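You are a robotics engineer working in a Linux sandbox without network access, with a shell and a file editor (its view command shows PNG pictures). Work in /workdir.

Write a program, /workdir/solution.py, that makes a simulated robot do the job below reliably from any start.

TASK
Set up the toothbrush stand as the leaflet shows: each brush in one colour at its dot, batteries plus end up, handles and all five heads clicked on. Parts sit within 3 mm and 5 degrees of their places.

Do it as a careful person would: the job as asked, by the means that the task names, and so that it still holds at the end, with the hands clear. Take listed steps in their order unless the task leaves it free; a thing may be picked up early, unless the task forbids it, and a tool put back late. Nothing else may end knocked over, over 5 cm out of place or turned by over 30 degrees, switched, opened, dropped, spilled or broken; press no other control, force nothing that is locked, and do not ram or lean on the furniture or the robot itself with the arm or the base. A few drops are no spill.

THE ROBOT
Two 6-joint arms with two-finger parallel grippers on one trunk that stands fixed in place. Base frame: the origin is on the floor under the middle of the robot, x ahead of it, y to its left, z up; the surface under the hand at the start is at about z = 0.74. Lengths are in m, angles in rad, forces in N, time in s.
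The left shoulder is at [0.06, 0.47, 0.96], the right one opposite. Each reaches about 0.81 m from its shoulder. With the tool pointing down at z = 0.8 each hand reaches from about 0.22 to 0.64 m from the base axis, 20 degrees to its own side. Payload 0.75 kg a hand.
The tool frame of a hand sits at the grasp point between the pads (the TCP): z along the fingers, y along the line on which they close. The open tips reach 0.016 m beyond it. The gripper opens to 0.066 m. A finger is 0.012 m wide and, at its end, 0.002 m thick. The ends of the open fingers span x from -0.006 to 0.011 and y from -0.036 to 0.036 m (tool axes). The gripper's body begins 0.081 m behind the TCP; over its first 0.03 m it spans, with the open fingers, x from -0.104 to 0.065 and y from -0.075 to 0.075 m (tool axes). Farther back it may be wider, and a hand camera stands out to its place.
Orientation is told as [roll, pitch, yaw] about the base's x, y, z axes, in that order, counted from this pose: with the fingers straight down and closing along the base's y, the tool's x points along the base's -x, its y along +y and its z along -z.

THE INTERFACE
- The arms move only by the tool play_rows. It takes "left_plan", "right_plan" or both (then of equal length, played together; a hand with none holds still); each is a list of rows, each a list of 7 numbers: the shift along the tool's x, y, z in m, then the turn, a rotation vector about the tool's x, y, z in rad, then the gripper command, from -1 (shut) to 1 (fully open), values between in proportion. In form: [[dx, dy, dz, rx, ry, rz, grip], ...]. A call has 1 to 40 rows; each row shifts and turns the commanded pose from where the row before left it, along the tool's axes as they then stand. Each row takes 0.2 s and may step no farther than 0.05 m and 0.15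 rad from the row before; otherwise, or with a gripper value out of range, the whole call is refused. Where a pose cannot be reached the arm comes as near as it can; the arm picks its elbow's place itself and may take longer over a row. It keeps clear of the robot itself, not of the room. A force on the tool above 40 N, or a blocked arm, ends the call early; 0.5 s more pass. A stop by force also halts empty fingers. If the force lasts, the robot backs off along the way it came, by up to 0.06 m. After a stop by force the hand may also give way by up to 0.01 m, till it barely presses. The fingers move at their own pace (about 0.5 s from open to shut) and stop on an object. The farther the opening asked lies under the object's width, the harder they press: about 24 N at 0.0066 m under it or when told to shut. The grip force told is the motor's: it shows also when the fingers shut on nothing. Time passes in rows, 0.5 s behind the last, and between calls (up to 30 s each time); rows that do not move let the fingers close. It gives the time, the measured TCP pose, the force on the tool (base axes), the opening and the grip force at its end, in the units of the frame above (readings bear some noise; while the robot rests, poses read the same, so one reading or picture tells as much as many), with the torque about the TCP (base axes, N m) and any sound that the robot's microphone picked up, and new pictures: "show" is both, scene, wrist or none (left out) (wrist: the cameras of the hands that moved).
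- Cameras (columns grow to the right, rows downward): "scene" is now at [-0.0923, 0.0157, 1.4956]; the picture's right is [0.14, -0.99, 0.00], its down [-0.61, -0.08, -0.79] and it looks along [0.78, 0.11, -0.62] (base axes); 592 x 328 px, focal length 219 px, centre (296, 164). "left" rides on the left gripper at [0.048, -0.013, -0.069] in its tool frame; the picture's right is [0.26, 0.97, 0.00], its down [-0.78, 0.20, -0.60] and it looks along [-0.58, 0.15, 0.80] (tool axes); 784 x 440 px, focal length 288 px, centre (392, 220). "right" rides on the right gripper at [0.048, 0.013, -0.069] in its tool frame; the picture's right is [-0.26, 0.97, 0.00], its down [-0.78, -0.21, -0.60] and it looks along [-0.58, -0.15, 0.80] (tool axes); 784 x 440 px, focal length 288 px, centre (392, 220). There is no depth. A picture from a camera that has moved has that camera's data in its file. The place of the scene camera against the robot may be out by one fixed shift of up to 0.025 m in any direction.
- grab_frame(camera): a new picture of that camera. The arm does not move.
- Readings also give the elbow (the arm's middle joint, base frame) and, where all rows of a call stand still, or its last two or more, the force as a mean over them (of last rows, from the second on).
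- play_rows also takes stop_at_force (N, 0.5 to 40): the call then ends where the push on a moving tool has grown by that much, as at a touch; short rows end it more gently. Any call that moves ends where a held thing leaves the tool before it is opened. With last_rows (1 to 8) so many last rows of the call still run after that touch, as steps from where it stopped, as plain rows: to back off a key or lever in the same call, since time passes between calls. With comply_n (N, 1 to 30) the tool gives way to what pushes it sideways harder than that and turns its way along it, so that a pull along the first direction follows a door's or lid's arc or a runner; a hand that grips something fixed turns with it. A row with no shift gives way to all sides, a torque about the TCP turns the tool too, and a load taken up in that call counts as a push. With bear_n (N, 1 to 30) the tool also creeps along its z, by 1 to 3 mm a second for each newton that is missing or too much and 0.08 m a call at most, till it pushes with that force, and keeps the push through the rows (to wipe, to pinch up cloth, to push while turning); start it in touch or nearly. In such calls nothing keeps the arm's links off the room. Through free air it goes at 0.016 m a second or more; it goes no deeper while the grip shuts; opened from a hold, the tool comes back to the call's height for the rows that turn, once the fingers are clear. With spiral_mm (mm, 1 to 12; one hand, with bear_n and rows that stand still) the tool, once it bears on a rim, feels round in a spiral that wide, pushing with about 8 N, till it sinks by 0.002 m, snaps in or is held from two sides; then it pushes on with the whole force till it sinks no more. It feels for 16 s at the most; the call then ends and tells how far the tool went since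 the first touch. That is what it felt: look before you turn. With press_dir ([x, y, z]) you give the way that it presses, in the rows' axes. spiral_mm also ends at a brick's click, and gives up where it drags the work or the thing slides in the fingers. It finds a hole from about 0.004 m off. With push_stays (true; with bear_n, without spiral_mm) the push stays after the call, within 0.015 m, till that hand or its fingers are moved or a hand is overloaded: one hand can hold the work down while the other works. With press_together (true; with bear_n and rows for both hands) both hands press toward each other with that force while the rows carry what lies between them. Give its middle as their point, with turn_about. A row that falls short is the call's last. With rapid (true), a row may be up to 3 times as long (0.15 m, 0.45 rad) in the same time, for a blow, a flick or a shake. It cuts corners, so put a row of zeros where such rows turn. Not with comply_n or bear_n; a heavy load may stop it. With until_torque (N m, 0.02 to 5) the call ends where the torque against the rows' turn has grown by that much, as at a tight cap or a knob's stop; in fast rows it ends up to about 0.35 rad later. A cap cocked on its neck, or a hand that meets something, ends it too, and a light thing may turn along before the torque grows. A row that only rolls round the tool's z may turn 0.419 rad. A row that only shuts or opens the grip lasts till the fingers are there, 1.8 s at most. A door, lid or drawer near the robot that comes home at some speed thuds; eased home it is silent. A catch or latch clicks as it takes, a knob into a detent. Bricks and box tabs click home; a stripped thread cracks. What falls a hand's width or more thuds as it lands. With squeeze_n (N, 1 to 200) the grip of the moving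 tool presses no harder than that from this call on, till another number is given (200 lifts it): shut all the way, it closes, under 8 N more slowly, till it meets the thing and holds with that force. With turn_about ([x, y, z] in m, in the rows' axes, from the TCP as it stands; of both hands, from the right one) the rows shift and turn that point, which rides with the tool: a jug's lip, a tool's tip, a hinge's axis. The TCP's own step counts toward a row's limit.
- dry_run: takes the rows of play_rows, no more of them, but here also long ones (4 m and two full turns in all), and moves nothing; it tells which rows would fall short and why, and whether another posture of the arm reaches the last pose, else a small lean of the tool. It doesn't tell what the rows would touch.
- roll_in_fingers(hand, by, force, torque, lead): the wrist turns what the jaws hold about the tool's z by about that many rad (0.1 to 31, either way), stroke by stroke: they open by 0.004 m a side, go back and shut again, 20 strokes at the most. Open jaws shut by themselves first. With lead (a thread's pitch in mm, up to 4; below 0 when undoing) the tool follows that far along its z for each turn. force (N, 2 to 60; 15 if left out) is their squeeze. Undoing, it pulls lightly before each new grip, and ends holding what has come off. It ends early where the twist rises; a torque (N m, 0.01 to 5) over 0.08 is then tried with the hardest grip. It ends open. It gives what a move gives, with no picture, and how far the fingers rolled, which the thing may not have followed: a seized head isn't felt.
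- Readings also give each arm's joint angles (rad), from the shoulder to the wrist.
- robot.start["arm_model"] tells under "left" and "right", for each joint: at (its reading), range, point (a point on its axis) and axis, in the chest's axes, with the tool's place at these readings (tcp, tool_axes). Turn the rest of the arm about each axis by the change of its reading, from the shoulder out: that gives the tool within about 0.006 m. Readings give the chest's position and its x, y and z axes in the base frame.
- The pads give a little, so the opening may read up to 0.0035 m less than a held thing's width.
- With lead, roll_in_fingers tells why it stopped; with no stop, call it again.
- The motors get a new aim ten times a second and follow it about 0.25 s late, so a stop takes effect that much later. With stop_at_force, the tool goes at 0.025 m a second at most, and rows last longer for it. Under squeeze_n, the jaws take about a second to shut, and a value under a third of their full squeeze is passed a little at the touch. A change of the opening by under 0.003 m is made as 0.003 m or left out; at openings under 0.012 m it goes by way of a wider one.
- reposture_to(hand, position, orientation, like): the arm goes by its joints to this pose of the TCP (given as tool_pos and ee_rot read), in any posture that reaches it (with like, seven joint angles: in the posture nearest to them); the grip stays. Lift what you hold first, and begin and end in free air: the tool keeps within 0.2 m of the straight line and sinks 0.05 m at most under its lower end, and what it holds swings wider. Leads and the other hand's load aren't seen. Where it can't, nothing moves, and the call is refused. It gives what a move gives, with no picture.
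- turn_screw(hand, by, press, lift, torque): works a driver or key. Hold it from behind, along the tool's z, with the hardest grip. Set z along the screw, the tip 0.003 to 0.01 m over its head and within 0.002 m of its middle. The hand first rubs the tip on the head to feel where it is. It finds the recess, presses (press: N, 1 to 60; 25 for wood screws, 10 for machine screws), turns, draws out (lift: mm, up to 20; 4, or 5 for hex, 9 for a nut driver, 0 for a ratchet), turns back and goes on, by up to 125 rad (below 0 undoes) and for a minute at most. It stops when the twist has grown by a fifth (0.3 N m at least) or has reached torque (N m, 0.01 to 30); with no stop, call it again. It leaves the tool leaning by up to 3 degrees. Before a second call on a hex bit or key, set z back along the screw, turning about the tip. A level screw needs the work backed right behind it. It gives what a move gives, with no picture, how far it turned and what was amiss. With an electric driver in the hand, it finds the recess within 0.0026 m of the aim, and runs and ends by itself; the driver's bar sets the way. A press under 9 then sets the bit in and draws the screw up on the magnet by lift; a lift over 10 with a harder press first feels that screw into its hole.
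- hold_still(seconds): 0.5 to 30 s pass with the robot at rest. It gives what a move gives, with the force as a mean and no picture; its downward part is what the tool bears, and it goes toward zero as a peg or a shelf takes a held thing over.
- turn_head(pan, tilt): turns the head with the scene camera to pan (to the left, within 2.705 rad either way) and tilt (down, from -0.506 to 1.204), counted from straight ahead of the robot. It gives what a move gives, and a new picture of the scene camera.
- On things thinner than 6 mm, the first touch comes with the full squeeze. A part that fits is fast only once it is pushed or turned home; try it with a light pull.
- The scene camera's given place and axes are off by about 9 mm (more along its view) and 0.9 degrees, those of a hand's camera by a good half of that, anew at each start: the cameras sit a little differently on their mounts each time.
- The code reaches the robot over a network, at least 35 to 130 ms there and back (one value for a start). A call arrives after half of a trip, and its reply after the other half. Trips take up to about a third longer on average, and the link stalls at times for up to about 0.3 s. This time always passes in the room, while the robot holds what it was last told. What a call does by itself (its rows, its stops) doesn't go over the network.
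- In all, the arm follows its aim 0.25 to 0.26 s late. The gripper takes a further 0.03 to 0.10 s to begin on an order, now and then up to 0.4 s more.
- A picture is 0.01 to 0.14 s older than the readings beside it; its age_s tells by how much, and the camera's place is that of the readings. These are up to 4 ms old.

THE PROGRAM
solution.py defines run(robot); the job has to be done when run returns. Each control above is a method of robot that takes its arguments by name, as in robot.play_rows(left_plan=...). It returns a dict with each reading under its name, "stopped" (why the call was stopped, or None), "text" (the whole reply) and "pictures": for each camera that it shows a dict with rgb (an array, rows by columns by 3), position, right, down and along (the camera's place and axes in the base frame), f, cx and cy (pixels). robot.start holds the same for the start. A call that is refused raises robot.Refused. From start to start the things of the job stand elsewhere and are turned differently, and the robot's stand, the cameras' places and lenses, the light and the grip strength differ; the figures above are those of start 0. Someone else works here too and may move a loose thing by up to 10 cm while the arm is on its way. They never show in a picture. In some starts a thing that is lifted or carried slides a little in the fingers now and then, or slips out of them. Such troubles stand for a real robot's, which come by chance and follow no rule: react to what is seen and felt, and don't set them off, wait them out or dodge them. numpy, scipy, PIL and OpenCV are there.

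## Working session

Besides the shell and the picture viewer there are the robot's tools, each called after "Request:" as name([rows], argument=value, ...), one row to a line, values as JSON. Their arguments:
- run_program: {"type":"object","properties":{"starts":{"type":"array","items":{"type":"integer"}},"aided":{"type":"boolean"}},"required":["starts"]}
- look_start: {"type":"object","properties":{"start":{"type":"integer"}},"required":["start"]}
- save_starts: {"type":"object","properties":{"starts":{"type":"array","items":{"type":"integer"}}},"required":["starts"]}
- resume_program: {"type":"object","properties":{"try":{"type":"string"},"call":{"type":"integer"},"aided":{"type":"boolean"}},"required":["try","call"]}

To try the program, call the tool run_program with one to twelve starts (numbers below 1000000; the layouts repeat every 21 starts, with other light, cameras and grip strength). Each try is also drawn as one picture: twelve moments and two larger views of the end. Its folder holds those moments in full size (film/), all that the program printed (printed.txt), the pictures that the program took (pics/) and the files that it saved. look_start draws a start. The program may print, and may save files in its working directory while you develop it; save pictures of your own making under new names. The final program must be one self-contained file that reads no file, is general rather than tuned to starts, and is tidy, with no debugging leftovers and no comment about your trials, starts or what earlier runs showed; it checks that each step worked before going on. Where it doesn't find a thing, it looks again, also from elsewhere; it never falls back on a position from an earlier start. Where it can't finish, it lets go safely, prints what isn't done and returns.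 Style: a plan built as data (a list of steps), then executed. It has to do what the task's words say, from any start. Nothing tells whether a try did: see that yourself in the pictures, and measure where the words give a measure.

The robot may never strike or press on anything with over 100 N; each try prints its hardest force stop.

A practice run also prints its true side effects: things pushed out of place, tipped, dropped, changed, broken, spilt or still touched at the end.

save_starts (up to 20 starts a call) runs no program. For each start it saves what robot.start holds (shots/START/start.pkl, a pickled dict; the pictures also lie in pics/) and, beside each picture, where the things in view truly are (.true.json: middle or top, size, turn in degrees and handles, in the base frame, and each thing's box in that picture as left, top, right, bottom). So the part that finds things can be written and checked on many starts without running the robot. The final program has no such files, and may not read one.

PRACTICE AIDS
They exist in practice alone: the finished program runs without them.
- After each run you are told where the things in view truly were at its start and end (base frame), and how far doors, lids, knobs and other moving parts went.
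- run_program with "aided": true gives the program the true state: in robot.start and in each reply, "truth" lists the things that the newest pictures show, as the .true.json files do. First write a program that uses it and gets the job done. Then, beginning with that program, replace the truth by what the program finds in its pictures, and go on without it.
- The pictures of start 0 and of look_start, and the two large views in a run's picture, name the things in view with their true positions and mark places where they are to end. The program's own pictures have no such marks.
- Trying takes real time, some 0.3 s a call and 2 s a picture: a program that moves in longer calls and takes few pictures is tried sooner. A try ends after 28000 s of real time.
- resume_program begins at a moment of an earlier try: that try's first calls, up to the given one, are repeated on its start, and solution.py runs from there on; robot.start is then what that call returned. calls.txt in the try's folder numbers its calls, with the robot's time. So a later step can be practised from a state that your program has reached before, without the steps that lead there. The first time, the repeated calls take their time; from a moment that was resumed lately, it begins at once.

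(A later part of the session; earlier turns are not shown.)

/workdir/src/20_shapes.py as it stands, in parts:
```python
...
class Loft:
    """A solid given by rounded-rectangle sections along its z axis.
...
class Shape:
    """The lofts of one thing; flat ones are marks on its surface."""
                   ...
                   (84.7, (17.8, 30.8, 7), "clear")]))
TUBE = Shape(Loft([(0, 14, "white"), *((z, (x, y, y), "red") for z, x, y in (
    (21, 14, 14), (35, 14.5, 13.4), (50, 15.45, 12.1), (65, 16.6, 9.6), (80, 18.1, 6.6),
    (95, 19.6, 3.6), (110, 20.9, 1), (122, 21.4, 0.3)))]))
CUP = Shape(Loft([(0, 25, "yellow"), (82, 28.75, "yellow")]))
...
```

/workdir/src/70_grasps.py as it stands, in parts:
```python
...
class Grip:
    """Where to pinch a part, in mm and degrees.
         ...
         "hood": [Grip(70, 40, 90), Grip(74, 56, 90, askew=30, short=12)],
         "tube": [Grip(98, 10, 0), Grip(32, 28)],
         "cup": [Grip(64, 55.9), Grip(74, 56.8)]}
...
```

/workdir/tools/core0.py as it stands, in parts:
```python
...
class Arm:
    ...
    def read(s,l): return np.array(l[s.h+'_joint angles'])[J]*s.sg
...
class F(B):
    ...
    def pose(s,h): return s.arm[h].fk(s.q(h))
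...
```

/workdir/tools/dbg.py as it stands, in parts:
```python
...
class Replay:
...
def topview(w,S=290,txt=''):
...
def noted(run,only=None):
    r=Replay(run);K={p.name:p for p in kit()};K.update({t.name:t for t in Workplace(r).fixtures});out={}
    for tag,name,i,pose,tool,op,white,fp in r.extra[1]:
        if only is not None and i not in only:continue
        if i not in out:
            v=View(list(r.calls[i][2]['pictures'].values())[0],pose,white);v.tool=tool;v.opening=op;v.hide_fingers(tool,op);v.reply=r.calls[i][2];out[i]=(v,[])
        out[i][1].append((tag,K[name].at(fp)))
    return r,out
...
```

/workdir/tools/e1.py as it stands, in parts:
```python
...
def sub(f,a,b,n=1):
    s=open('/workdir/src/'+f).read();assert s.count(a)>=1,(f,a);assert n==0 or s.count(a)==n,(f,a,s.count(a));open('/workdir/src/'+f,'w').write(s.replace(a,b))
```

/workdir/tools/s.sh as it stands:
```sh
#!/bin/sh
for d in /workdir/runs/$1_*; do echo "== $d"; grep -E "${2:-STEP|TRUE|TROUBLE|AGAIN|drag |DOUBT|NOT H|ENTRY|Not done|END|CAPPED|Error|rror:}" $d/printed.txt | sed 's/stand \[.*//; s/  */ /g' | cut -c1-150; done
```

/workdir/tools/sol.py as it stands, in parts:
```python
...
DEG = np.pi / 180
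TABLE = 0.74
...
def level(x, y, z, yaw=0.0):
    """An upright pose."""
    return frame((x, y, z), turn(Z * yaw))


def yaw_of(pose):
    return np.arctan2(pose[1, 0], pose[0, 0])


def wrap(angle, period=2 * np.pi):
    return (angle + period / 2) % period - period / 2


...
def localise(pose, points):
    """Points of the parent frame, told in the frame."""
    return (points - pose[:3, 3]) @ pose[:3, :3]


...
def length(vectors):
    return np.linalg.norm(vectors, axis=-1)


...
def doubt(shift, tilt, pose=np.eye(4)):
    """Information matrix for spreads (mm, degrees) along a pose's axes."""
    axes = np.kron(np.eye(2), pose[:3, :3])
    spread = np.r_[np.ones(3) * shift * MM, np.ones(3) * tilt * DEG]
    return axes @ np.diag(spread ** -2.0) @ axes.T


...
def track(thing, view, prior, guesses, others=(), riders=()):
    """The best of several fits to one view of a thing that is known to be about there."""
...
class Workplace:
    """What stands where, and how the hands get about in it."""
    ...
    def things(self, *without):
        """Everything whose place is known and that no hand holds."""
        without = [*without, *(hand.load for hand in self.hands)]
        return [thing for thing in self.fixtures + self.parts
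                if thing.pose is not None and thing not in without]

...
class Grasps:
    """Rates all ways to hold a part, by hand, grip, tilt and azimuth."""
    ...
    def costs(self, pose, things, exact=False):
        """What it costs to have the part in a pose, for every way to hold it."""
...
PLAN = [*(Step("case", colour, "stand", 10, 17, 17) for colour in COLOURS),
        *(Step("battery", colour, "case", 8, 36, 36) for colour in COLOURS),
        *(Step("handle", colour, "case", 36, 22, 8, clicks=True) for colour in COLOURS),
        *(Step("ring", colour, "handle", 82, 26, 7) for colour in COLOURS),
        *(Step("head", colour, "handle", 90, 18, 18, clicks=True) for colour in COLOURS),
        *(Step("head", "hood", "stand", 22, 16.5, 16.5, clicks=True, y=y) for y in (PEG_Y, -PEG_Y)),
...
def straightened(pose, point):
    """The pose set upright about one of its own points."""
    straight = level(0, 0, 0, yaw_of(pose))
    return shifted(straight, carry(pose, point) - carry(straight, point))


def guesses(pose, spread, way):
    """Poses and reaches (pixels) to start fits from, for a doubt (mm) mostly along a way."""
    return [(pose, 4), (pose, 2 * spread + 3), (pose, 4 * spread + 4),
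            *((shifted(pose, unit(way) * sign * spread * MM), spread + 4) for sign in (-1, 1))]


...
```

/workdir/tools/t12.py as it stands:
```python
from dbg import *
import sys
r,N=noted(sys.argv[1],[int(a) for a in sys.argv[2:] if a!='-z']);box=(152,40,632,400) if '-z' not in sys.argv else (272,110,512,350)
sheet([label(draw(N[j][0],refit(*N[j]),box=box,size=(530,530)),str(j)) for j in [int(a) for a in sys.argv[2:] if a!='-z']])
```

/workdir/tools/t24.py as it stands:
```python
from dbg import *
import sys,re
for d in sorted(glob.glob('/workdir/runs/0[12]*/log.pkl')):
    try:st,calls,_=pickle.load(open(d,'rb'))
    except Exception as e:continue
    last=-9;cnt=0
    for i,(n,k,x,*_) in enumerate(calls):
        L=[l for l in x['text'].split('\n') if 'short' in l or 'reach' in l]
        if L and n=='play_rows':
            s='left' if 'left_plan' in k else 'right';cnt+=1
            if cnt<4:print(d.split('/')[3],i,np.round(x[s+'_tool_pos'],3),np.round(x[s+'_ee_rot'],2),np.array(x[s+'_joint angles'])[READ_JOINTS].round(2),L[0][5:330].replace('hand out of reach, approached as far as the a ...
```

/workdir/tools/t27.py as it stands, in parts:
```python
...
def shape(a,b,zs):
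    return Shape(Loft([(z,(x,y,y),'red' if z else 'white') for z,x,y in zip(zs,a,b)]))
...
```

```bash
cd /workdir; cat > /tmp/e.py <<'E'
exec(open('/workdir/tools/e1.py').read())
sub('20_shapes.py','''TUBE = Shape(Loft([(0, 14, "white"), *((z, (x, y, y), "red") for z, x, y in (
    (21, 14, 14), (35, 14.5, 13.4), (50, 15.45, 12.1), (65, 16.6, 9.6), (80, 18.1, 6.6),
    (95, 19.6, 3.6), (110, 20.9, 1), (122, 21.4, 0.3)))]))''','''TUBE = Shape(Loft([(0, 13, "white"), *((z, (x, y, y), "red") for z, x, y in (
    (21.6, 13, 13), (35, 13.2, 12.8), (50, 14.1, 11.5), (65, 15.5, 9.1), (80, 17, 6.6),
    (95, 18.7, 4.3), (110, 19.9, 2), (122, 21, 0.3)))]))''')
sub('70_grasps.py','Grip(32, 28)','Grip(32, 26)')
E
cat tools/e1.py; python /tmp/e.py; python build.py tools/x_log.py tools/x5.py; cd tools; cat > t28.py <<'E'
from dbg import *
import sys
kind=sys.argv[1]
for run in sys.argv[2:]:
    r=Replay(run);idx=[i for tag,name,i,*_ in r.extra[1] if kind in name and 'board' not in name and tag in('pre','base')]
    r,N=noted(run,idx);print(run)
    for j in sorted(set(idx)):
        v,L=N[j];t=[l[1] for l in L if l[1].kind==kind][0];st=[l[1] for l in L if l[1].kind=='stand']
        T=[x for x in v.reply['truth'] if kind in x['name'] and 'board' not in x['name']]
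        if not T:continue
        T=min(T,key=lambda x:length(t.middle-x['centre']))
        if T['tilt']>3:continue
        t.pose=straightened(t.pose,t.shape.middle)
        f=track(t,v,doubt(3,(.7,.7,6)),guesses(t.pose,3,v.eye-t.middle));e=localise(t.pose,v.eye)-Z*t.shape.height
        sd=np.sqrt(np.linalg.inv(f.information+doubt(3,(.7,.7,60)))[5,5])/DEG
        print(f"  {j} {'seated' if st else ''} m{f.match:.2f} az{np.degrees(np.arctan2(e[0],-e[1])):.0f} el{np.degrees(np.arctan2(e[2],length(e[:2]))):.0f} d{length(e)*1e3:.0f} sd{sd:.1f} err {wrap(yaw_of(f.pose)/DEG-T['yaw'],180):.1f} was {wrap(yaw_of(t.pose)/DEG-T['yaw'],180):.1f}")
E
python t28.py tube 028_start35 028_start30 028_start3 028_start18 028_start1
```

```text
import re
def sub(f,a,b,n=1):
    s=open('/workdir/src/'+f).read();assert s.count(a)>=1,(f,a);assert n==0 or s.count(a)==n,(f,a,s.count(a));open('/workdir/src/'+f,'w').write(s.replace(a,b))
2642 lines
028_start35
  1165  m0.95 az-6 el32 d176 sd2.1 err 0.4 was 0.3
  1170  m0.81 az-80 el46 d114 sd0.5 err 0.5 was 0.3
  1172  m0.87 az-77 el47 d121 sd0.5 err 1.9 was 0.3
  1176  m0.80 az-76 el31 d80 sd0.3 err 3.9 was 0.3
  1264 seated m0.57 az-78 el50 d113 sd0.5 err 2.8 was 6.7
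  1269 seated m0.55 az-80 el51 d128 sd0.6 err 3.4 was 6.8
  1272 seated m0.65 az12 el22 d155 sd1.5 err 1.2 was 6.7
  1275 seated m0.76 az-19 el40 d178 sd1.5 err 2.3 was 6.8
028_start30
  988  m0.80 az-151 el46 d211 sd1.1 err -0.3 was -1.5
  991  m0.75 az-99 el39 d122 sd0.5 err -2.5 was -1.5
  993  m0.76 az-100 el41 d128 sd0.5 err -2.4 was -1.5
  997  m0.69 az-102 el29 d90 sd0.4 err -3.9 was -1.5
  999  m0.65 az-103 el28 d88 sd0.4 err -3.8 was -1.5
  1021  m0.74 az169 el43 d136 sd1.1 err -0.3 was 0.4
  1026  m0.83 az-75 el49 d113 sd0.4 err 2.5 was 0.3
  1028  m0.84 az-80 el51 d116 sd0.4 err -1.3 was 0.3
  1032  m0.82 az-77 el36 d77 sd0.3 err 3.6 was 0.3
  1034  m0.82 az-76 el35 d75 sd0.3 err 3.7 was 0.3
  1072 seated m0.57 az-84 el44 d98 sd1.5 err 4.3 was 4.1
  1077 seated m0.55 az-82 el68 d120 sd2.3 err 2.5 was 4.2
028_start3
  1035  m0.84 az-8 el40 d138 sd1.5 err 1.5 was 0.9
  1038  m0.89 az-98 el27 d124 sd0.4 err -2.1 was 0.9
  1040  m0.89 az-98 el29 d128 sd0.5 err -1.6 was 1.0
  1044  m0.80 az-100 el13 d89 sd0.3 err -4.4 was 0.9
  1046  m0.76 az-100 el13 d88 sd0.4 err -4.5 was 0.9
  1069  m0.91 az176 el44 d137 sd1.1 err -0.1 was -0.3
  1074  m0.78 az-52 el12 d137 sd0.5 err 0.3 was -0.2
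  1076  m0.76 az-55 el14 d135 sd0.5 err 0.4 was -0.2
  1080  m0.92 az-50 el-31 d95 sd0.6 err 7.4 was -0.2
  1118 seated m0.66 az-54 el2 d137 sd0.5 err 1.1 was -2.5
  1123 seated m0.74 az-53 el34 d142 sd0.5 err 0.9 was -2.4
  1126 seated m0.72 az23 el21 d154 sd1.4 err -0.3 was -2.5
  1129 seated m0.73 az-8 el40 d181 sd1.8 err 0.0 was -2.5
  1142  m0.70 az3 el45 d169 sd1.3 err 2.7 was 2.5
  1146  m0.68 az-34 el27 d129 sd0.9 err 1.5 was 2.5
  1150  m0.77 az-30 el-28 d83 sd1.2 err 5.3 was 2.5
  1152  m0.78 az-30 el-27 d80 sd1.1 err 5.4 was 2.5
  1154  m0.79 az-31 el-27 d80 sd1.1 err 5.8 was 3.5
  1156  m0.79 az-31 el-27 d83 sd1.1 err 5.9 was 3.5
  1218 seated m0.78 az-34 el24 d136 sd0.9 err 0.5 was 1.5
028_start18
  1073  m0.95 az-178 el30 d149 sd1.7 err 0.6 was 2.0
  1076  m0.84 az-97 el53 d101 sd1.3 err 1.1 was 1.9
  1078  m0.83 az-97 el56 d104 sd1.3 err 1.4 was 1.9
  1082  m0.83 az-99 el39 d68 sd0.2 err -1.5 was 1.9
  1117 seated m0.65 az-98 el54 d104 sd1.5 err 1.2 was 2.8
028_start1
  1087  m0.76 az173 el42 d142 sd1.3 err 1.6 was 1.2
  1091  m0.70 az176 el2 d117 sd4.1 err -2.1 was 1.2
  1095  m0.76 az174 el-31 d97 sd2.1 err 12.9 was 1.2
  1118  m0.94 az-165 el44 d134 sd0.9 err -0.2 was 0.3
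  1123  m0.51 az-4 el-5 d137 sd3.6 err -0.8 was 0.3
  1125  m0.48 az-5 el-5 d132 sd2.8 err 1.7 was 0.3
  1129  m0.59 az-2 el-33 d110 sd4.3 err 5.8 was 0.3
  1195 seated m0.60 az-3 el-19 d142 sd1.5 err 0.1 was -1.1
  1200 seated m0.76 az-9 el20 d155 sd1.9 err 0.2 was -1.1
  1203 seated m0.75 az5 el37 d180 sd1.7 err -0.3 was -1.1
  1206 seated m0.75 az20 el25 d193 sd2.1 err 1.4 was -1.1
  1215  m0.92 az-11 el30 d150 sd1.9 err 1.1 was -0.2
  1219  m0.57 az-4 el-15 d142 sd2.7 err -1.6 was -0.2
  1223  m0.72 az-2 el-37 d121 sd2.4 err 11.2 was -0.2
  1432  m0.87 az177 el42 d144 sd1.1 err 1.5 was 1.6
  1438  m0.50 az-5 el-6 d138 sd7.0 err 2.4 was 1.6
  1440  m0.47 az-5 el-6 d132 sd7.6 err 2.5 was 1.6
  1444  m0.63 az-3 el-33 d111 sd2.4 err 14.4 was 1.6
  1473 seated m0.54 az-4 el-15 d139 sd2.3 err -4.2 was -0.1
  1478 seated m0.77 az-10 el20 d154 sd2.0 err -0.1 was -0.1
  1481 seated m0.76 az6 el37 d180 sd1.7 err -0.2 was -0.1
  1484 seated m0.76 az20 el25 d194 sd2.1 err 2.4 was -0.1
  1493  m0.89 az-10 el30 d150 sd1.9 err 0.9 was -0.1
  1497  m0.57 az-5 el-15 d143 sd2.5 err -1.4 was -0.1
  1501  m0.69 az-3 el-38 d120 sd1.9 err 11.5 was -0.1
  1544 seated m0.69 az-5 el-21 d145 sd3.2 err 3.3 was -1.1
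  1549 seated m0.75 az-10 el21 d154 sd1.9 err 0.5 was -1.1
  1552 seated m0.76 az6 el38 d180 sd1.7 err 0.1 was -1.1
  1555 seated m0.74 az20 el25 d192 sd2.3 err 1.3 was -1.1
  1564  m0.92 az-12 el29 d149 sd1.5 err 1.7 was 1.0
  1567  m0.54 az-4 el-15 d143 sd3.3 err -1.0 was 1.0
  1571  m0.70 az-1 el-38 d120 sd2.4 err 12.7 was 1.0
```

```bash
cd /workdir; sed -n '1122,$p' runs/028_start7/printed.txt | cut -c1-200 | head -60; cat tools/t19.py; cd tools; python t24.py 028_start7 2>&1 | head -20
```

```text
STEP cup cup cup [('right', 2.5, 40, 56)] call 1290 t2442 cpu193
  [1295]pre cup m0.91/0.91 n102 [-0.9  1.5 -1.9] [-0.2  0.6 -0. ]
  [1299]pre cup m0.66/0.66 n132 [0.6 0.1 0.3] [-0.1  0.4 -0.1]
 at [-0.92 -0.76 -0.59]
 grip [ 0.1  0.8  0.7 -3.4 -1.2  1.6] 56.0 8.0
 lift [4.3, 2.6, -2.7] [-0.79  0.9  -5.12]
  [1303]held cup m0.65/0.65 n109 [ 1.2  0.5 -0.2] [-0.   0.3  0.1]
  [1308]held cup m0.54/0.54 n106 [ 0.1 -0.3 -0.3] [ 0.3  1.  -0.4]
  [1308]stand stand m0.60/0.48 n33 [ 0.   0.1 -0.4] [-0.1 -0.  -0. ]
 miss [ -0.83   0.04 -20.16] [ 0.7  0.7 -0. ]
TROUBLE Stopped('the left hand was stopped: out of reach') 1310
TROUBLE Stopped('the left hand was stopped: out of reach') 1311
TROUBLE Stopped('the left hand was stopped: out of reach') 1312
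TROUBLE Stopped('the left hand was stopped: out of reach') 1313
TROUBLE Stopped('the left hand was stopped: out of reach') 1314
TROUBLE Stopped('the left hand was stopped: out of reach') 1315
TROUBLE Stopped('the left hand was stopped: out of reach') 1316
TROUBLE Stopped('the left hand was stopped: out of reach') 1317
TROUBLE Stopped('the left hand was stopped: out of reach') 1318
TROUBLE Stopped('the left hand was stopped: out of reach') 1319
TROUBLE Stopped('the left hand was stopped: out of reach') 1320
TROUBLE Stopped('the left hand was stopped: out of reach') 1321
Not done: tube at the tube socket: the fingers did not get round the tube
Not done: cup at the cup socket: the left hand was stopped: out of reach
Not done: clearing the hands: the left hand was stopped: out of reach
END call 1321 t2501 cpu194
from dbg import *
import sys
r=Replay(sys.argv[1])
for i in range(int(sys.argv[2]),int(sys.argv[3])):
    n,k,x=r.calls[i]
    if n=='grab_frame':print(i,'grab');continue
    s=k.get('hand') or ('left' if 'left_plan' in k else 'right');rows=np.array(k.get(s+'_plan',[[0]*7]))
    print(i,n[:5],s[0],len(rows),'sum',(rows[:,:3].sum(0)*1e3).round(),'pos',np.array(x[s+'_tool_pos']).round(3).tolist(),np.array(x[s+'_ee_rot']).round(2).tolist(),'q',np.array(x[s+'_joint angles'])[READ_JOINTS].round(2).tolist(),'F',np.round(x[s+'_wrist_force']).tolist(),round(x[s+'_opening']*1e3),x.get('heard') or '',(x['stopped'] or '')[:90])
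018_start11 477 [0.54 0.17 1.02] [-0.08 -0.27 -1.44] [ 0.47  0.93  0.24  0.28  1.88 -0.89] : row 18 (row 18: the arm is stretched; short by 0.009 m and 0.017 rad)
018_start11 478 [0.55 0.17 1.01] [-0.08 -0.27 -1.44] [ 0.47  0.95  0.21  0.28  1.89 -0.89] : row 1 (row 1: the arm is stretched; short by 0.021 m and 0.035 rad)
018_start11 479 [0.54 0.17 1.03] [-0.06 -0.29 -1.44] [ 0.47  0.9   0.25  0.28  1.86 -0.89] : row 1 (row 1: the arm is stretched; short by 0.031 m and 0.035 rad)
018_start13 88 [0.2  0.49 0.97] [-0.05 -0.64  0.12] [-0.74 -1.32  2.75  0.42  1.22 -0.68] : row 13 (row 13: the arm would meet the robot's body; short by 0.022 m and 0.07 rad)
018_start13 276 [ 0.22 -0.08  0.81] [ 0.02 -0.34 -1.02] [ 1.33  0.75  1.31 -0.17  0.77  0.41] : row 19 (row 19: the arm would meet the robot's body; short by 0.009 m and 0.0 rad)
018_start13 278 [ 0.22 -0.08  0.81] [ 0.02 -0.33 -1.02] [ 1.33  0.76  1.31 -0.17  0.77  0.41] : row 1 (row 1: the arm would meet the robot's body; short by 0.011 m and 0.017 rad)
019_start11 331 [ 0.21 -0.01  0.8 ] [-0.12  0.12  1.23] [ 1.27  0.62  1.54 -0.04  0.81  2.54] : row 1 (row 1: the arm would meet the robot's body; short by 0.006 m and 0.0 rad)
019_start11 624 [ 0.22 -0.05  0.8 ] [-0.01 -0.13  2.34] [ 1.16  0.53  1.73  0.15  0.83 -1.28]  : row 2 (row 2: the arm would meet the robot's body; short by 0.006 m and 0.0 rad)
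019_start11 646 [ 0.21 -0.04  0.85] [-0.   -0.15  2.38] [ 1.18  0.46  1.65  0.17  0.97 -1.28]  : row 24 (row 24: the arm would meet the robot's body; short by 0.007 m and 0.0 rad)
019_start13 88 [0.2  0.49 0.97] [-0.05 -0.64  0.12] [-0.75 -1.31  2.75  0.43  1.23 -0.7 ] : row 13 (row 13: the arm would meet the robot's body; short by 0.022 m and 0.07 rad)
019_start2 488 [ 0.23 -0.01  0.8 ] [-0.   -0.18  0.63] [ 1.3   0.78  1.25 -0.18  1.18  2.01] : row 1 (row 1: the arm would meet the robot's body; short by 0.005 m and 0.017 rad)
019_start2 494 [ 0.23 -0.01  0.78] [ 0.   -0.18  0.63] [ 1.29  0.82  1.27 -0.19  1.13  2.01] : row 1 (row 1: the arm would meet the robot's body; short by 0.016 m and 0.035 rad)
019_start2 495 [ 0.23 -0.01  0.78] [ 0.01 -0.18  0.63] [ 1.29  0.82  1.27 -0.19  1.13  2.01] : row 1 (row 1: the arm would meet the robot's body; short by 0.033 m and 0.052 rad)
026_start26 431 [0.5  0.04 0.81] [ 0.   -0.65 -2.09] [ 0.58  1.21  0.5   0.65  1.42 -1.61] : row 2 (row 2: joint 2 at its end (1 is at the shoulder); short by 0.003 m and 0.0 rad)
026_start26 668 [0.5  0.05 0.91] [ 0.   -0.1  -0.63] [ 0.77  1.09  0.27 -0.02  1.68  0.13] : row 5 (row 5: the arm is stretched; short by 0.007 m and 0.0 rad)
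026_start26 671 [0.5  0.06 0.9 ] [ 0.01 -0.07 -0.63] [ 0.76  1.12  0.25 -0.02  1.7   0.13] : row 2 (row 2: the arm is stretched; short by 0.013 m and 0.0 rad)
026_start30 804 [0.21 0.   0.82] [-0.05 -0.55  1.19] [ 1.3   0.44  1.92 -0.4   0.26  0.48]  : row 13 (row 13: the arm would meet the robot's body; short by 0.004 m and 0.0 rad)
026_start30 806 [0.21 0.   0.82] [-0.05 -0.55  1.19] [ 1.3   0.44  1.92 -0.41  0.26  0.49]  : row 1 (row 1: the arm would meet the robot's body; short by 0.008 m and 0.017 rad)
026_start30 900 [0.23 0.01 0.96] [-0.41  0.34  1.15] [ 1.36  1.07  0.24 -0.41  2.21 -0.04]  : row 2 (row 2: joint 5 at its end (1 is at the shoulder); short by 0.011 m and 0.0 rad)
026_start35 466 [0.21 0.01 0.83] [-0.03 -0.59  1.06] [ 1.34  0.45  1.89 -0.66  0.3   0.87]  : row 15 (row 15: the arm would meet the robot's body; short by 0.01 m and 0.0 rad)
```

```bash
cd /workdir/tools; python t19.py 028_start7 1306 1316; python - <<'E'
from dbg import *
r=Replay('028_start7')
for i in (1309,1310,1311):print(r.calls[i][2]['text'][:300].replace('\n',' | '))
E
python t24.py 028 | grep ^028 | cut -c1-220
```

```text
1306 play_ r 15 sum [8. 1. 9.] pos [0.249, -0.06, 0.852] [-0.05, -0.68, 1.92] q [0.92, 0.34, 2.04, 1.08, 0.6, -1.86] F [0.0, 0.0, 2.0] 56  
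1307 play_ r 15 sum [2. 2. 1.] pos [0.247, -0.06, 0.85] [-0.04, -0.68, 1.91] q [0.92, 0.35, 2.03, 1.08, 0.61, -1.85] F [0.0, -0.0, 2.0] 56  
1308 grab
1309 play_ l 20 sum [ 263. -547.  -56.] pos [0.141, 0.03, 0.854] [-0.02, -0.76, -0.33] q [1.69, 0.43, 1.92, -1.03, 0.89, 2.07] F [-0.0, -1.0, 3.0] 66  
1310 play_ l 3 sum [-2.  4.  6.] pos [0.141, 0.03, 0.853] [-0.02, -0.76, -0.34] q [1.69, 0.43, 1.92, -1.03, 0.89, 2.07] F [-1.0, -1.0, 2.0] 66  
1311 play_ l 3 sum [-2.  4.  6.] pos [0.141, 0.03, 0.853] [-0.02, -0.76, -0.34] q [1.69, 0.43, 1.92, -1.03, 0.89, 2.07] F [-0.0, -1.0, 2.0] 66  
1312 play_ l 3 sum [-2.  4.  6.] pos [0.141, 0.03, 0.853] [-0.02, -0.76, -0.34] q [1.69, 0.43, 1.92, -1.03, 0.89, 2.07] F [-0.0, -1.0, 1.0] 66  
1313 play_ l 3 sum [-2.  4.  6.] pos [0.141, 0.031, 0.853] [-0.02, -0.76, -0.34] q [1.69, 0.43, 1.92, -1.03, 0.89, 2.07] F [-0.0, -1.0, 2.0] 66  
1314 play_ l 3 sum [-2.  4.  6.] pos [0.141, 0.031, 0.853] [-0.02, -0.76, -0.34] q [1.69, 0.43, 1.92, -1.03, 0.89, 2.07] F [-0.0, 0.0, 2.0] 66  
1315 play_ l 3 sum [-2.  4.  6.] pos [0.141, 0.031, 0.852] [-0.02, -0.76, -0.34] q [1.69, 0.43, 1.92, -1.03, 0.89, 2.07] F [-0.0, -1.0, 1.0] 66  
t: 2492.4 | left_tool_pos: [0.1411, 0.0301, 0.854] | left_ee_rot: [-0.024, -0.759, -0.331] | left_wrist_force: [-0.4, -1.2, 3.3] | left_wrist_torque: [0.03, -0.01, 0.13] | left_opening: 0.0656 | left_finger_force: 0.0 | left_joint angles: [1.691, 0.428, 0.0, 1.915, -1.028, 0.894, 2.066] | left_elbow: [0.0381, 0.292
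t: 2493.3 | left_tool_pos: [0.1411, 0.0303, 0.8533] | left_ee_rot: [-0.021, -0.761, -0.335] | left_wrist_force: [-1.0, -1.1, 1.6] | left_wrist_torque: [0.05, -0.08, 0.08] | left_opening: 0.0656 | left_finger_force: 0.1 | left_joint angles: [1.691, 0.429, 0.0, 1.916, -1.03, 0.894, 2.066] | left_elbow: [0.0379, 0.292
t: 2494.1 | left_tool_pos: [0.1411, 0.0304, 0.8531] | left_ee_rot: [-0.021, -0.759, -0.335] | left_wrist_force: [-0.5, -0.8, 2.0] | left_wrist_torque: [0.03, -0.06, 0.12] | left_opening: 0.0656 | left_finger_force: 0.0 | left_joint angles: [1.691, 0.429, 0.0, 1.916, -1.03, 0.894, 2.066] | left_elbow: [0.0379, 0.292
028_start7 1309 [0.14 0.03 0.85] [-0.02 -0.76 -0.33] [ 1.69  0.43  1.92 -1.03  0.89  2.07] : row 20 (row 20: the arm would meet the robot's body; short by 0.009 m and 0.0 rad)
028_start7 1310 [0.14 0.03 0.85] [-0.02 -0.76 -0.34] [ 1.69  0.43  1.92 -1.03  0.89  2.07] : row 2 (row 2: the arm would meet the robot's body; short by 0.004 m and 0.0 rad)
028_start7 1311 [0.14 0.03 0.85] [-0.02 -0.76 -0.34] [ 1.69  0.43  1.92 -1.03  0.89  2.07] : row 1 (row 1: the arm would meet the robot's body; short by 0.003 m and 0.0 rad)
```

```bash
cd /workdir; grep -n "TROUBLE" runs/028_start10/printed.txt; awk '/STEP handle pink/{f=1} f' runs/028_start10/printed.txt | cut -c1-180 | head -30; tail -5 runs/028_start30/printed.txt; grep "drag\|found" runs/028_start30/printed.txt
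```

```text
329:TROUBLE Lost('the pink handle is not where it was') 508
STEP handle pink pink handle [('left', 0.2, 32, 24)] call 500 t975 cpu96
  [503]board handle board m0.57/0.58 n266 [ 0.6 -0.3 -1.7] [0.4 0.2 2.3]
  [503]pre pink handle m0.67/0.68 n99 [1.6 0.1 0.1] [ 0.3  0.2 -0. ]
  [507]pre pink handle m0.65/0.00 n82 [-0.  -0.8  0.6] [0.4 0.1 0. ]
TROUBLE Lost('the pink handle is not where it was') 508
STEP handle pink pink handle [('left', 1.1, 32, 24)] call 648 t1240 cpu146
Traceback (most recent call last):
  File "solution.py", line 2640, in run
    try:_run(Recorder(robot))
        ~~~~^^^^^^^^^^^^^^^^^
  File "solution.py", line 2591, in run
    job.run()
    ~~~~~~~^^
  File "solution.py", line 2635, in run
    try:super().run()
        ~~~~~~~~~~~^^
  File "solution.py", line 2584, in run
    self.attempt(f"{step.kind} at the {step.socket} socket", self.do, step)
    ~~~~~~~~~~~~^^^^^^^^^^^^^^^^^^^^^^^^^^^^^^^^^^^^^^^^^^^^^^^^^^^^^^^^^^^
  File "solution.py", line 2575, in attempt
    self.keep_at(action, *arguments)
    ~~~~~~~~~~~~^^^^^^^^^^^^^^^^^^^^
  File "solution.py", line 2500, in keep_at
    while not action(*arguments):
              ~~~~~~^^^^^^^^^^^^
  File "solution.py", line 2550, in do
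TRUE toothpaste tube [-0.3 -0.6  0. ] yaw -4.0 tilt 0 stand [0.377, 0.01] -137.0
MARK 19 1078
TROUBLE DeadEnd('no way to bring the cup to its place') 1078
Not done: cup at the cup socket: no way to bring the cup to its place
END call 1082 t2011 cpu159
drag 1.4 [   0.36    0.01 -135.12] [((-17.5, 0), 7), ((181.4, 0), 7)] ['hood']
 dragged 0.031 [ 7.25  4.53  0.76  4.1  -2.2   7.73] [5.3, 8.8, 1.2]
 found [0.43 0.1 ] -149.46173494435232
drag 0.5 [   0.37    0.02 -134.88] [((181.4, 0), 7)] []
 dragged 0.0185 [  6.36  -1.46   0.84  -2.98  -3.65 -21.8 ] [4.7, 6.3, -8.8]
 found [0.38 0.01] -136.75259467903356
drag -0.8 [   0.38    0.01 -136.75] [] []
```

```bash
cd /workdir/tools; python t12.py 028_start10 499 503 507; cp ../view/a.png ../view/b.png; cat t18.py; python - <<'E'
from dbg import *
r=Replay('028_start30');w=Workplace(r)
L=r.extra[0];used=set()
for n,p in L:
    t=[t for t in w.fixtures+w.parts if t.name==n and t.pose is None][0];t.pose=p
cv2.imwrite('../view/a.png',topview(w,800))
cup=[p for p in w.parts if p.kind=='cup'][0];g=Grasps(w,cup)
print(cup.pose[:3,3],g.costs(cup.pose,w.things(cup)).reshape(2,-1).min(1),g.costs(cup.pose,[]).reshape(2,-1).min(1),g.costs(w.stand.pose@PLAN[19].seat,w.things(cup)).reshape(2,-1).min(1),w.leaflet.pose[:2,3],yaw_of(w.leaflet.pose)/DEG)
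print([(t['centre'],t['yaw'],t['size']) for t in r.start['truth'] if 'leaf' in t['name'] or 'cup' in t['name']])
E
```

```text
from dbg import *
import sys
for s in map(int,sys.argv[1:]):
    w=world(s);t0=time.time();job=Job(Stub(s));job.place=job.eyes.place=w
    job.eyes.table_top=np.array([[.2,-.7],[.9,-.7],[.9,.8],[.2,.8]],np.float32)
    for p in w.parts:
        if p.pose is None:
            b=w.peg_board if p.kind=='ring' else None
            if b:p.pose=b.pose@RING_POSTS[COLOURS[::-1].index(p.colour)]
    w.leaflet.pose=level(.78,w.stand.pose[1,3]*.5,TABLE,-np.pi/2)
    d=Slider(w).plan(.3);out=[f"{s} yaw {yaw_of(w.stand.pose)/DEG:.0f} drag{len(d.strokes)} to {d.end/[1,1,DEG]} swept {[t.name for t in d.swept]} {time.time()-t0:.0f}s"]
    def carry_out(part,move):part.pose=move.goal;out.append('aside '+part.name+' '+describe(move))
    job.carry_out=carry_out
    try:
        for p in d.swept:carry_out(p,job.way_aside(p,[w.stand.at(q) for _,P in d.strokes for q in P]))
    except Trouble as t:out.append(str(t))
    w.stand.pose=levels(d.end);line=[]
    for st,fin in zip(PLAN,finished(w.stand)):
        P=[p for p in w.parts if p.kind==st.kind and not p.seated and (p.colour not in COLOURS or p.colour==st.socket) and p.pose is not None]
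        if not P:line.append(st.kind+':unknown');continue
        try:
            while True:
                part,m=job.choose(P,fin.pose)
                if part in P:break
                carry_out(part,m[0])
        except Trouble as t:line.append(st.kind+' FAIL '+str(t));part=P[0];m=[]
        if len(m)>1 or (m and m[0].cost>2.5):line.append(f"{st.kind}/{st.socket}:"+'+'.join(describe(x) for x in m))
        part.pose,part.carrier=fin.pose,w.stand
    print(*out,'\n    ',*line,f'{time.time()-t0:.0f}s',flush=True)
[ 0.7  -0.06  0.74] [ inf 3.61] [ inf 3.61] [0. 0.] [0.75 0.28] -93.0
[([0.699, -0.059, 0.781], -164.0, [0.058, 0.057, 0.082])]
```

View /workdir/view/b.png

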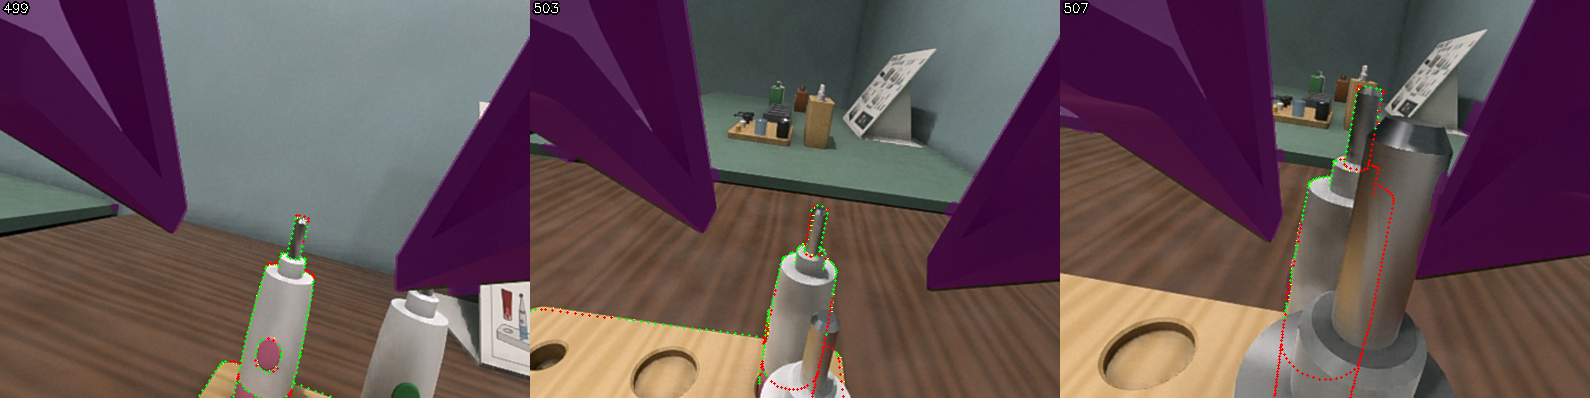

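View /workdir/runs/028_start30/film.png

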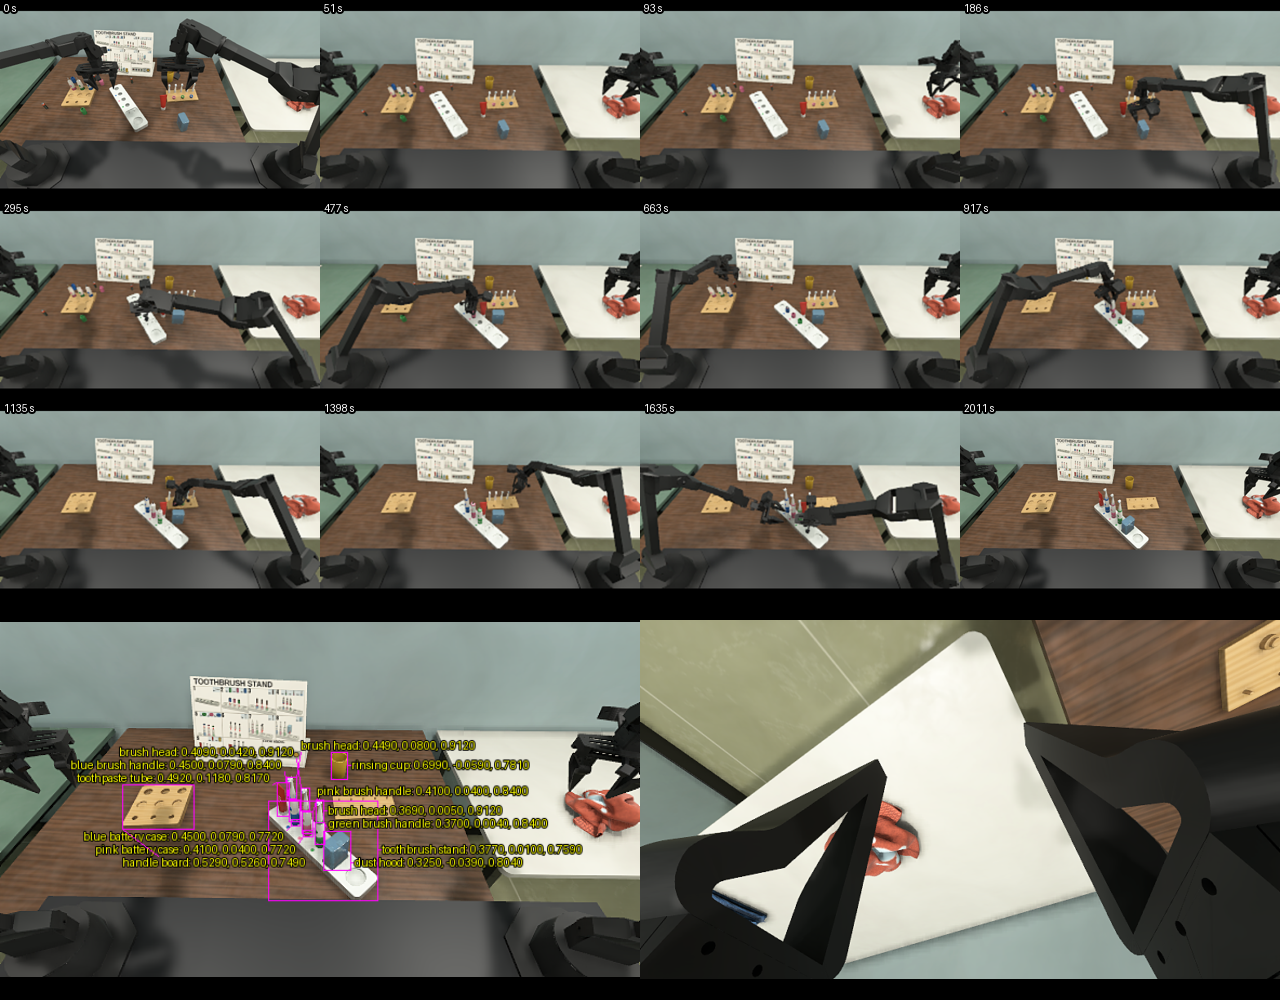

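```bash
cd /workdir/tools; cat > a2.py <<'E'
from dbg import *
for run in sorted(glob.glob('/workdir/runs/028_*')):
    run=run.split('/')[-1];r=Replay(run);out={}
    for tag,name,i,pose,tool,op,white,fp in r.extra[1]:
        T=r.calls[i][2]['truth']
        if tag=='board':
            t=[x for x in T if x['name']==name or (name=='peg board' and 'board' in x['name'] and 'handle' not in x['name'])]
            if t:out.setdefault(name,[]).append(f"{wrap(yaw_of(fp)/DEG-t[0]['yaw'],180):.1f}({t[0]['yaw']:.0f})")
        if tag=='pre' and 'handle' in name:
            t=[x for x in T if name.split()[0] in x['name'] and 'handle' in x['name']]
            if t:out.setdefault('h',[]).append(f"{name[0]}{wrap(yaw_of(fp)/DEG-t[0]['yaw'],180):.1f}({t[0]['yaw']:.0f})")
    print(run)
    for k,v in out.items():print('  ',k,*v)
E
python a2.py; ./s.sh 028 "TRUE.*(handle|head|hood)" | awk '{if($1=="=="){printf "\n%s ",$2}else{printf "%s%s:%s ",substr($2,1,1),substr($3,1,2),$(NF-2)}}'
```

```text
028_start1
   h b-0.8(-90) b-0.0(-90) b-0.0(-90) p-0.5(-91) p0.7(-91) p0.7(-91) g-0.2(-90) g0.4(-90) g0.4(-90)
028_start10
   h b0.4(-91) b0.2(-91) b0.2(-91) p-0.4(-91) p1.1(-91) p1.1(-91)
028_start18
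   h b0.2(-70) b0.5(-70) b0.5(-70) b0.5(-70) p-0.5(-70) p0.9(-70) p0.9(-70) g0.6(-70) g0.8(-70) g0.8(-70)
028_start26
   h b-0.6(-75) b-0.3(-75) b-0.3(-75) p0.0(-75) p-0.2(-75) p-0.2(-75) g-0.9(-75) g0.0(-75) g0.0(-75) g0.0(-75)
028_start3
   h b-0.1(-94) b-0.0(-94) b-0.0(-94) p-1.2(-94) p-0.3(-94) p-0.3(-94) p-0.3(-94) g-1.2(-94) g-0.3(-94) g-0.3(-94) g-0.3(-94)
028_start30
   h b0.8(-88) b-0.3(-88) b-0.3(-88) b-0.3(-88) b-0.3(-88) p-1.3(-87) p0.8(-87) p0.8(-87) g-1.0(-87) g0.7(-87) g0.7(-87) g0.7(-87)
028_start35
   h b-0.8(-88) b-1.3(-88) b-1.3(-88) p-0.3(-88) p-0.0(-88) p-0.0(-88) g-0.6(-88) g-0.2(-88) g-0.2(-88)
028_start7
   h b-0.4(-76) b-0.2(-76) b-0.2(-76) p-1.2(-77) p0.6(-77) p0.6(-77) g0.4(-77) g0.9(-77) g0.9(-77)

/workdir/runs/028_start1 bbr:1.0 pbr:1.0 gbr:1.0 dho:-180.0 
/workdir/runs/028_start10 bbr:4.0 
/workdir/runs/028_start18 bbr:0.0 pbr:1.0 gbr:0.0 bhe:3.0 dho:-180.0 
/workdir/runs/028_start26 bbr:0.0 pbr:0.0 gbr:0.0 bhe:62.0 bhe:62.0 bhe:62.0 bhe:62.0 bhe:-3.0 dho:-180.0 
/workdir/runs/028_start3 bbr:0.0 pbr:1.0 gbr:0.0 bhe:-6.0 dho:0.0 
/workdir/runs/028_start30 bbr:1.0 pbr:1.0 gbr:1.0 dho:-180.0 
/workdir/runs/028_start35 bbr:1.0 pbr:0.0 gbr:0.0 dho:0.0 
/workdir/runs/028_start7 bbr:1.0 pbr:1.0 gbr:0.0 dho:-180.0 
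```

```bash
cd /workdir/tools; cat > t29.py <<'E'
from dbg import *
import sys
for run in sorted(glob.glob(f'/workdir/runs/{sys.argv[1]}_*')):
    run=run.split('/')[-1];r=Replay(run);out={};st=None
    for i,(n,k,x) in enumerate(r.calls):
        if not x.get('pictures'):continue
        for t in x.get('truth') or []:
            if 'stand' in t['name']:st=t
        for t in x.get('truth') or []:
            if st and 'head' in t['name']:
                p=localise(level(*st['centre'][:2],TABLE,st['yaw']*DEG),np.array(t['centre']))*1e3
                for k,q in dict(b=(-100,0,172),p=(-45,0,172),g=(10,0,172),s1=(71.5,15,58),s2=(71.5,-15,58)).items():
                    if length(p-q)<5:out.setdefault(k,[]).append((i,wrap(t['yaw']-st['yaw'],360),t['tilt']))
    print(run,{k:(v[0],v[-1],len(v)) for k,v in out.items()})
E
python t29.py 028; grep -c . ../runs/028_start3/calls.txt; ls ../runs/028_start3/film; tail -3 ../runs/028_start3/calls.txt | cut -c1-300
```

```text
028_start1 {}
028_start10 {}
028_start18 {'b': ((791, 2.0, 1), (1094, 3.0, 0), 50)}
028_start26 {'s1': ((969, -1.0, 0), (1552, -1.0, 0), 133), 's2': ((996, -5.0, 1), (1552, -3.0, 0), 186), 'g': ((1136, -2.0, 0), (1552, -2.0, 0), 39), 'p': ((1532, -1.0, 0), (1552, -1.0, 0), 10)}
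028_start3 {'s2': ((975, -6.0, 1), (1257, -6.0, 0), 63), 's1': ((1168, -1.0, 0), (1239, -1.0, 0), 17), 'g': ((1224, 1.0, 0), (1239, 1.0, 0), 5)}
028_start30 {'s2': ((938, 1.0, 1), (1058, -1.0, 0), 11)}
028_start35 {'s2': ((1185, 0.0, 1), (1252, 0.0, 0), 31), 's1': ((1189, 0.0, 0), (1226, 0.0, 0), 18)}
028_start7 {'s2': ((1166, -5.0, 0), (1308, -5.0, 0), 37), 's1': ((1166, -4.0, 0), (1308, -4.0, 0), 37), 'g': ((1166, 0.0, 0), (1308, 0.0, 0), 37)}
1266
00_0s.png
01_43s.png
02_99s.png
03_213s.png
04_344s.png
05_533s.png
06_776s.png
07_961s.png
08_1186s.png
09_1544s.png
10_1898s.png
11_2337s.png
1264 2329.4 s play_rows
1265 2336.4 s play_rows
1266 2337.2 s reposture_to
```

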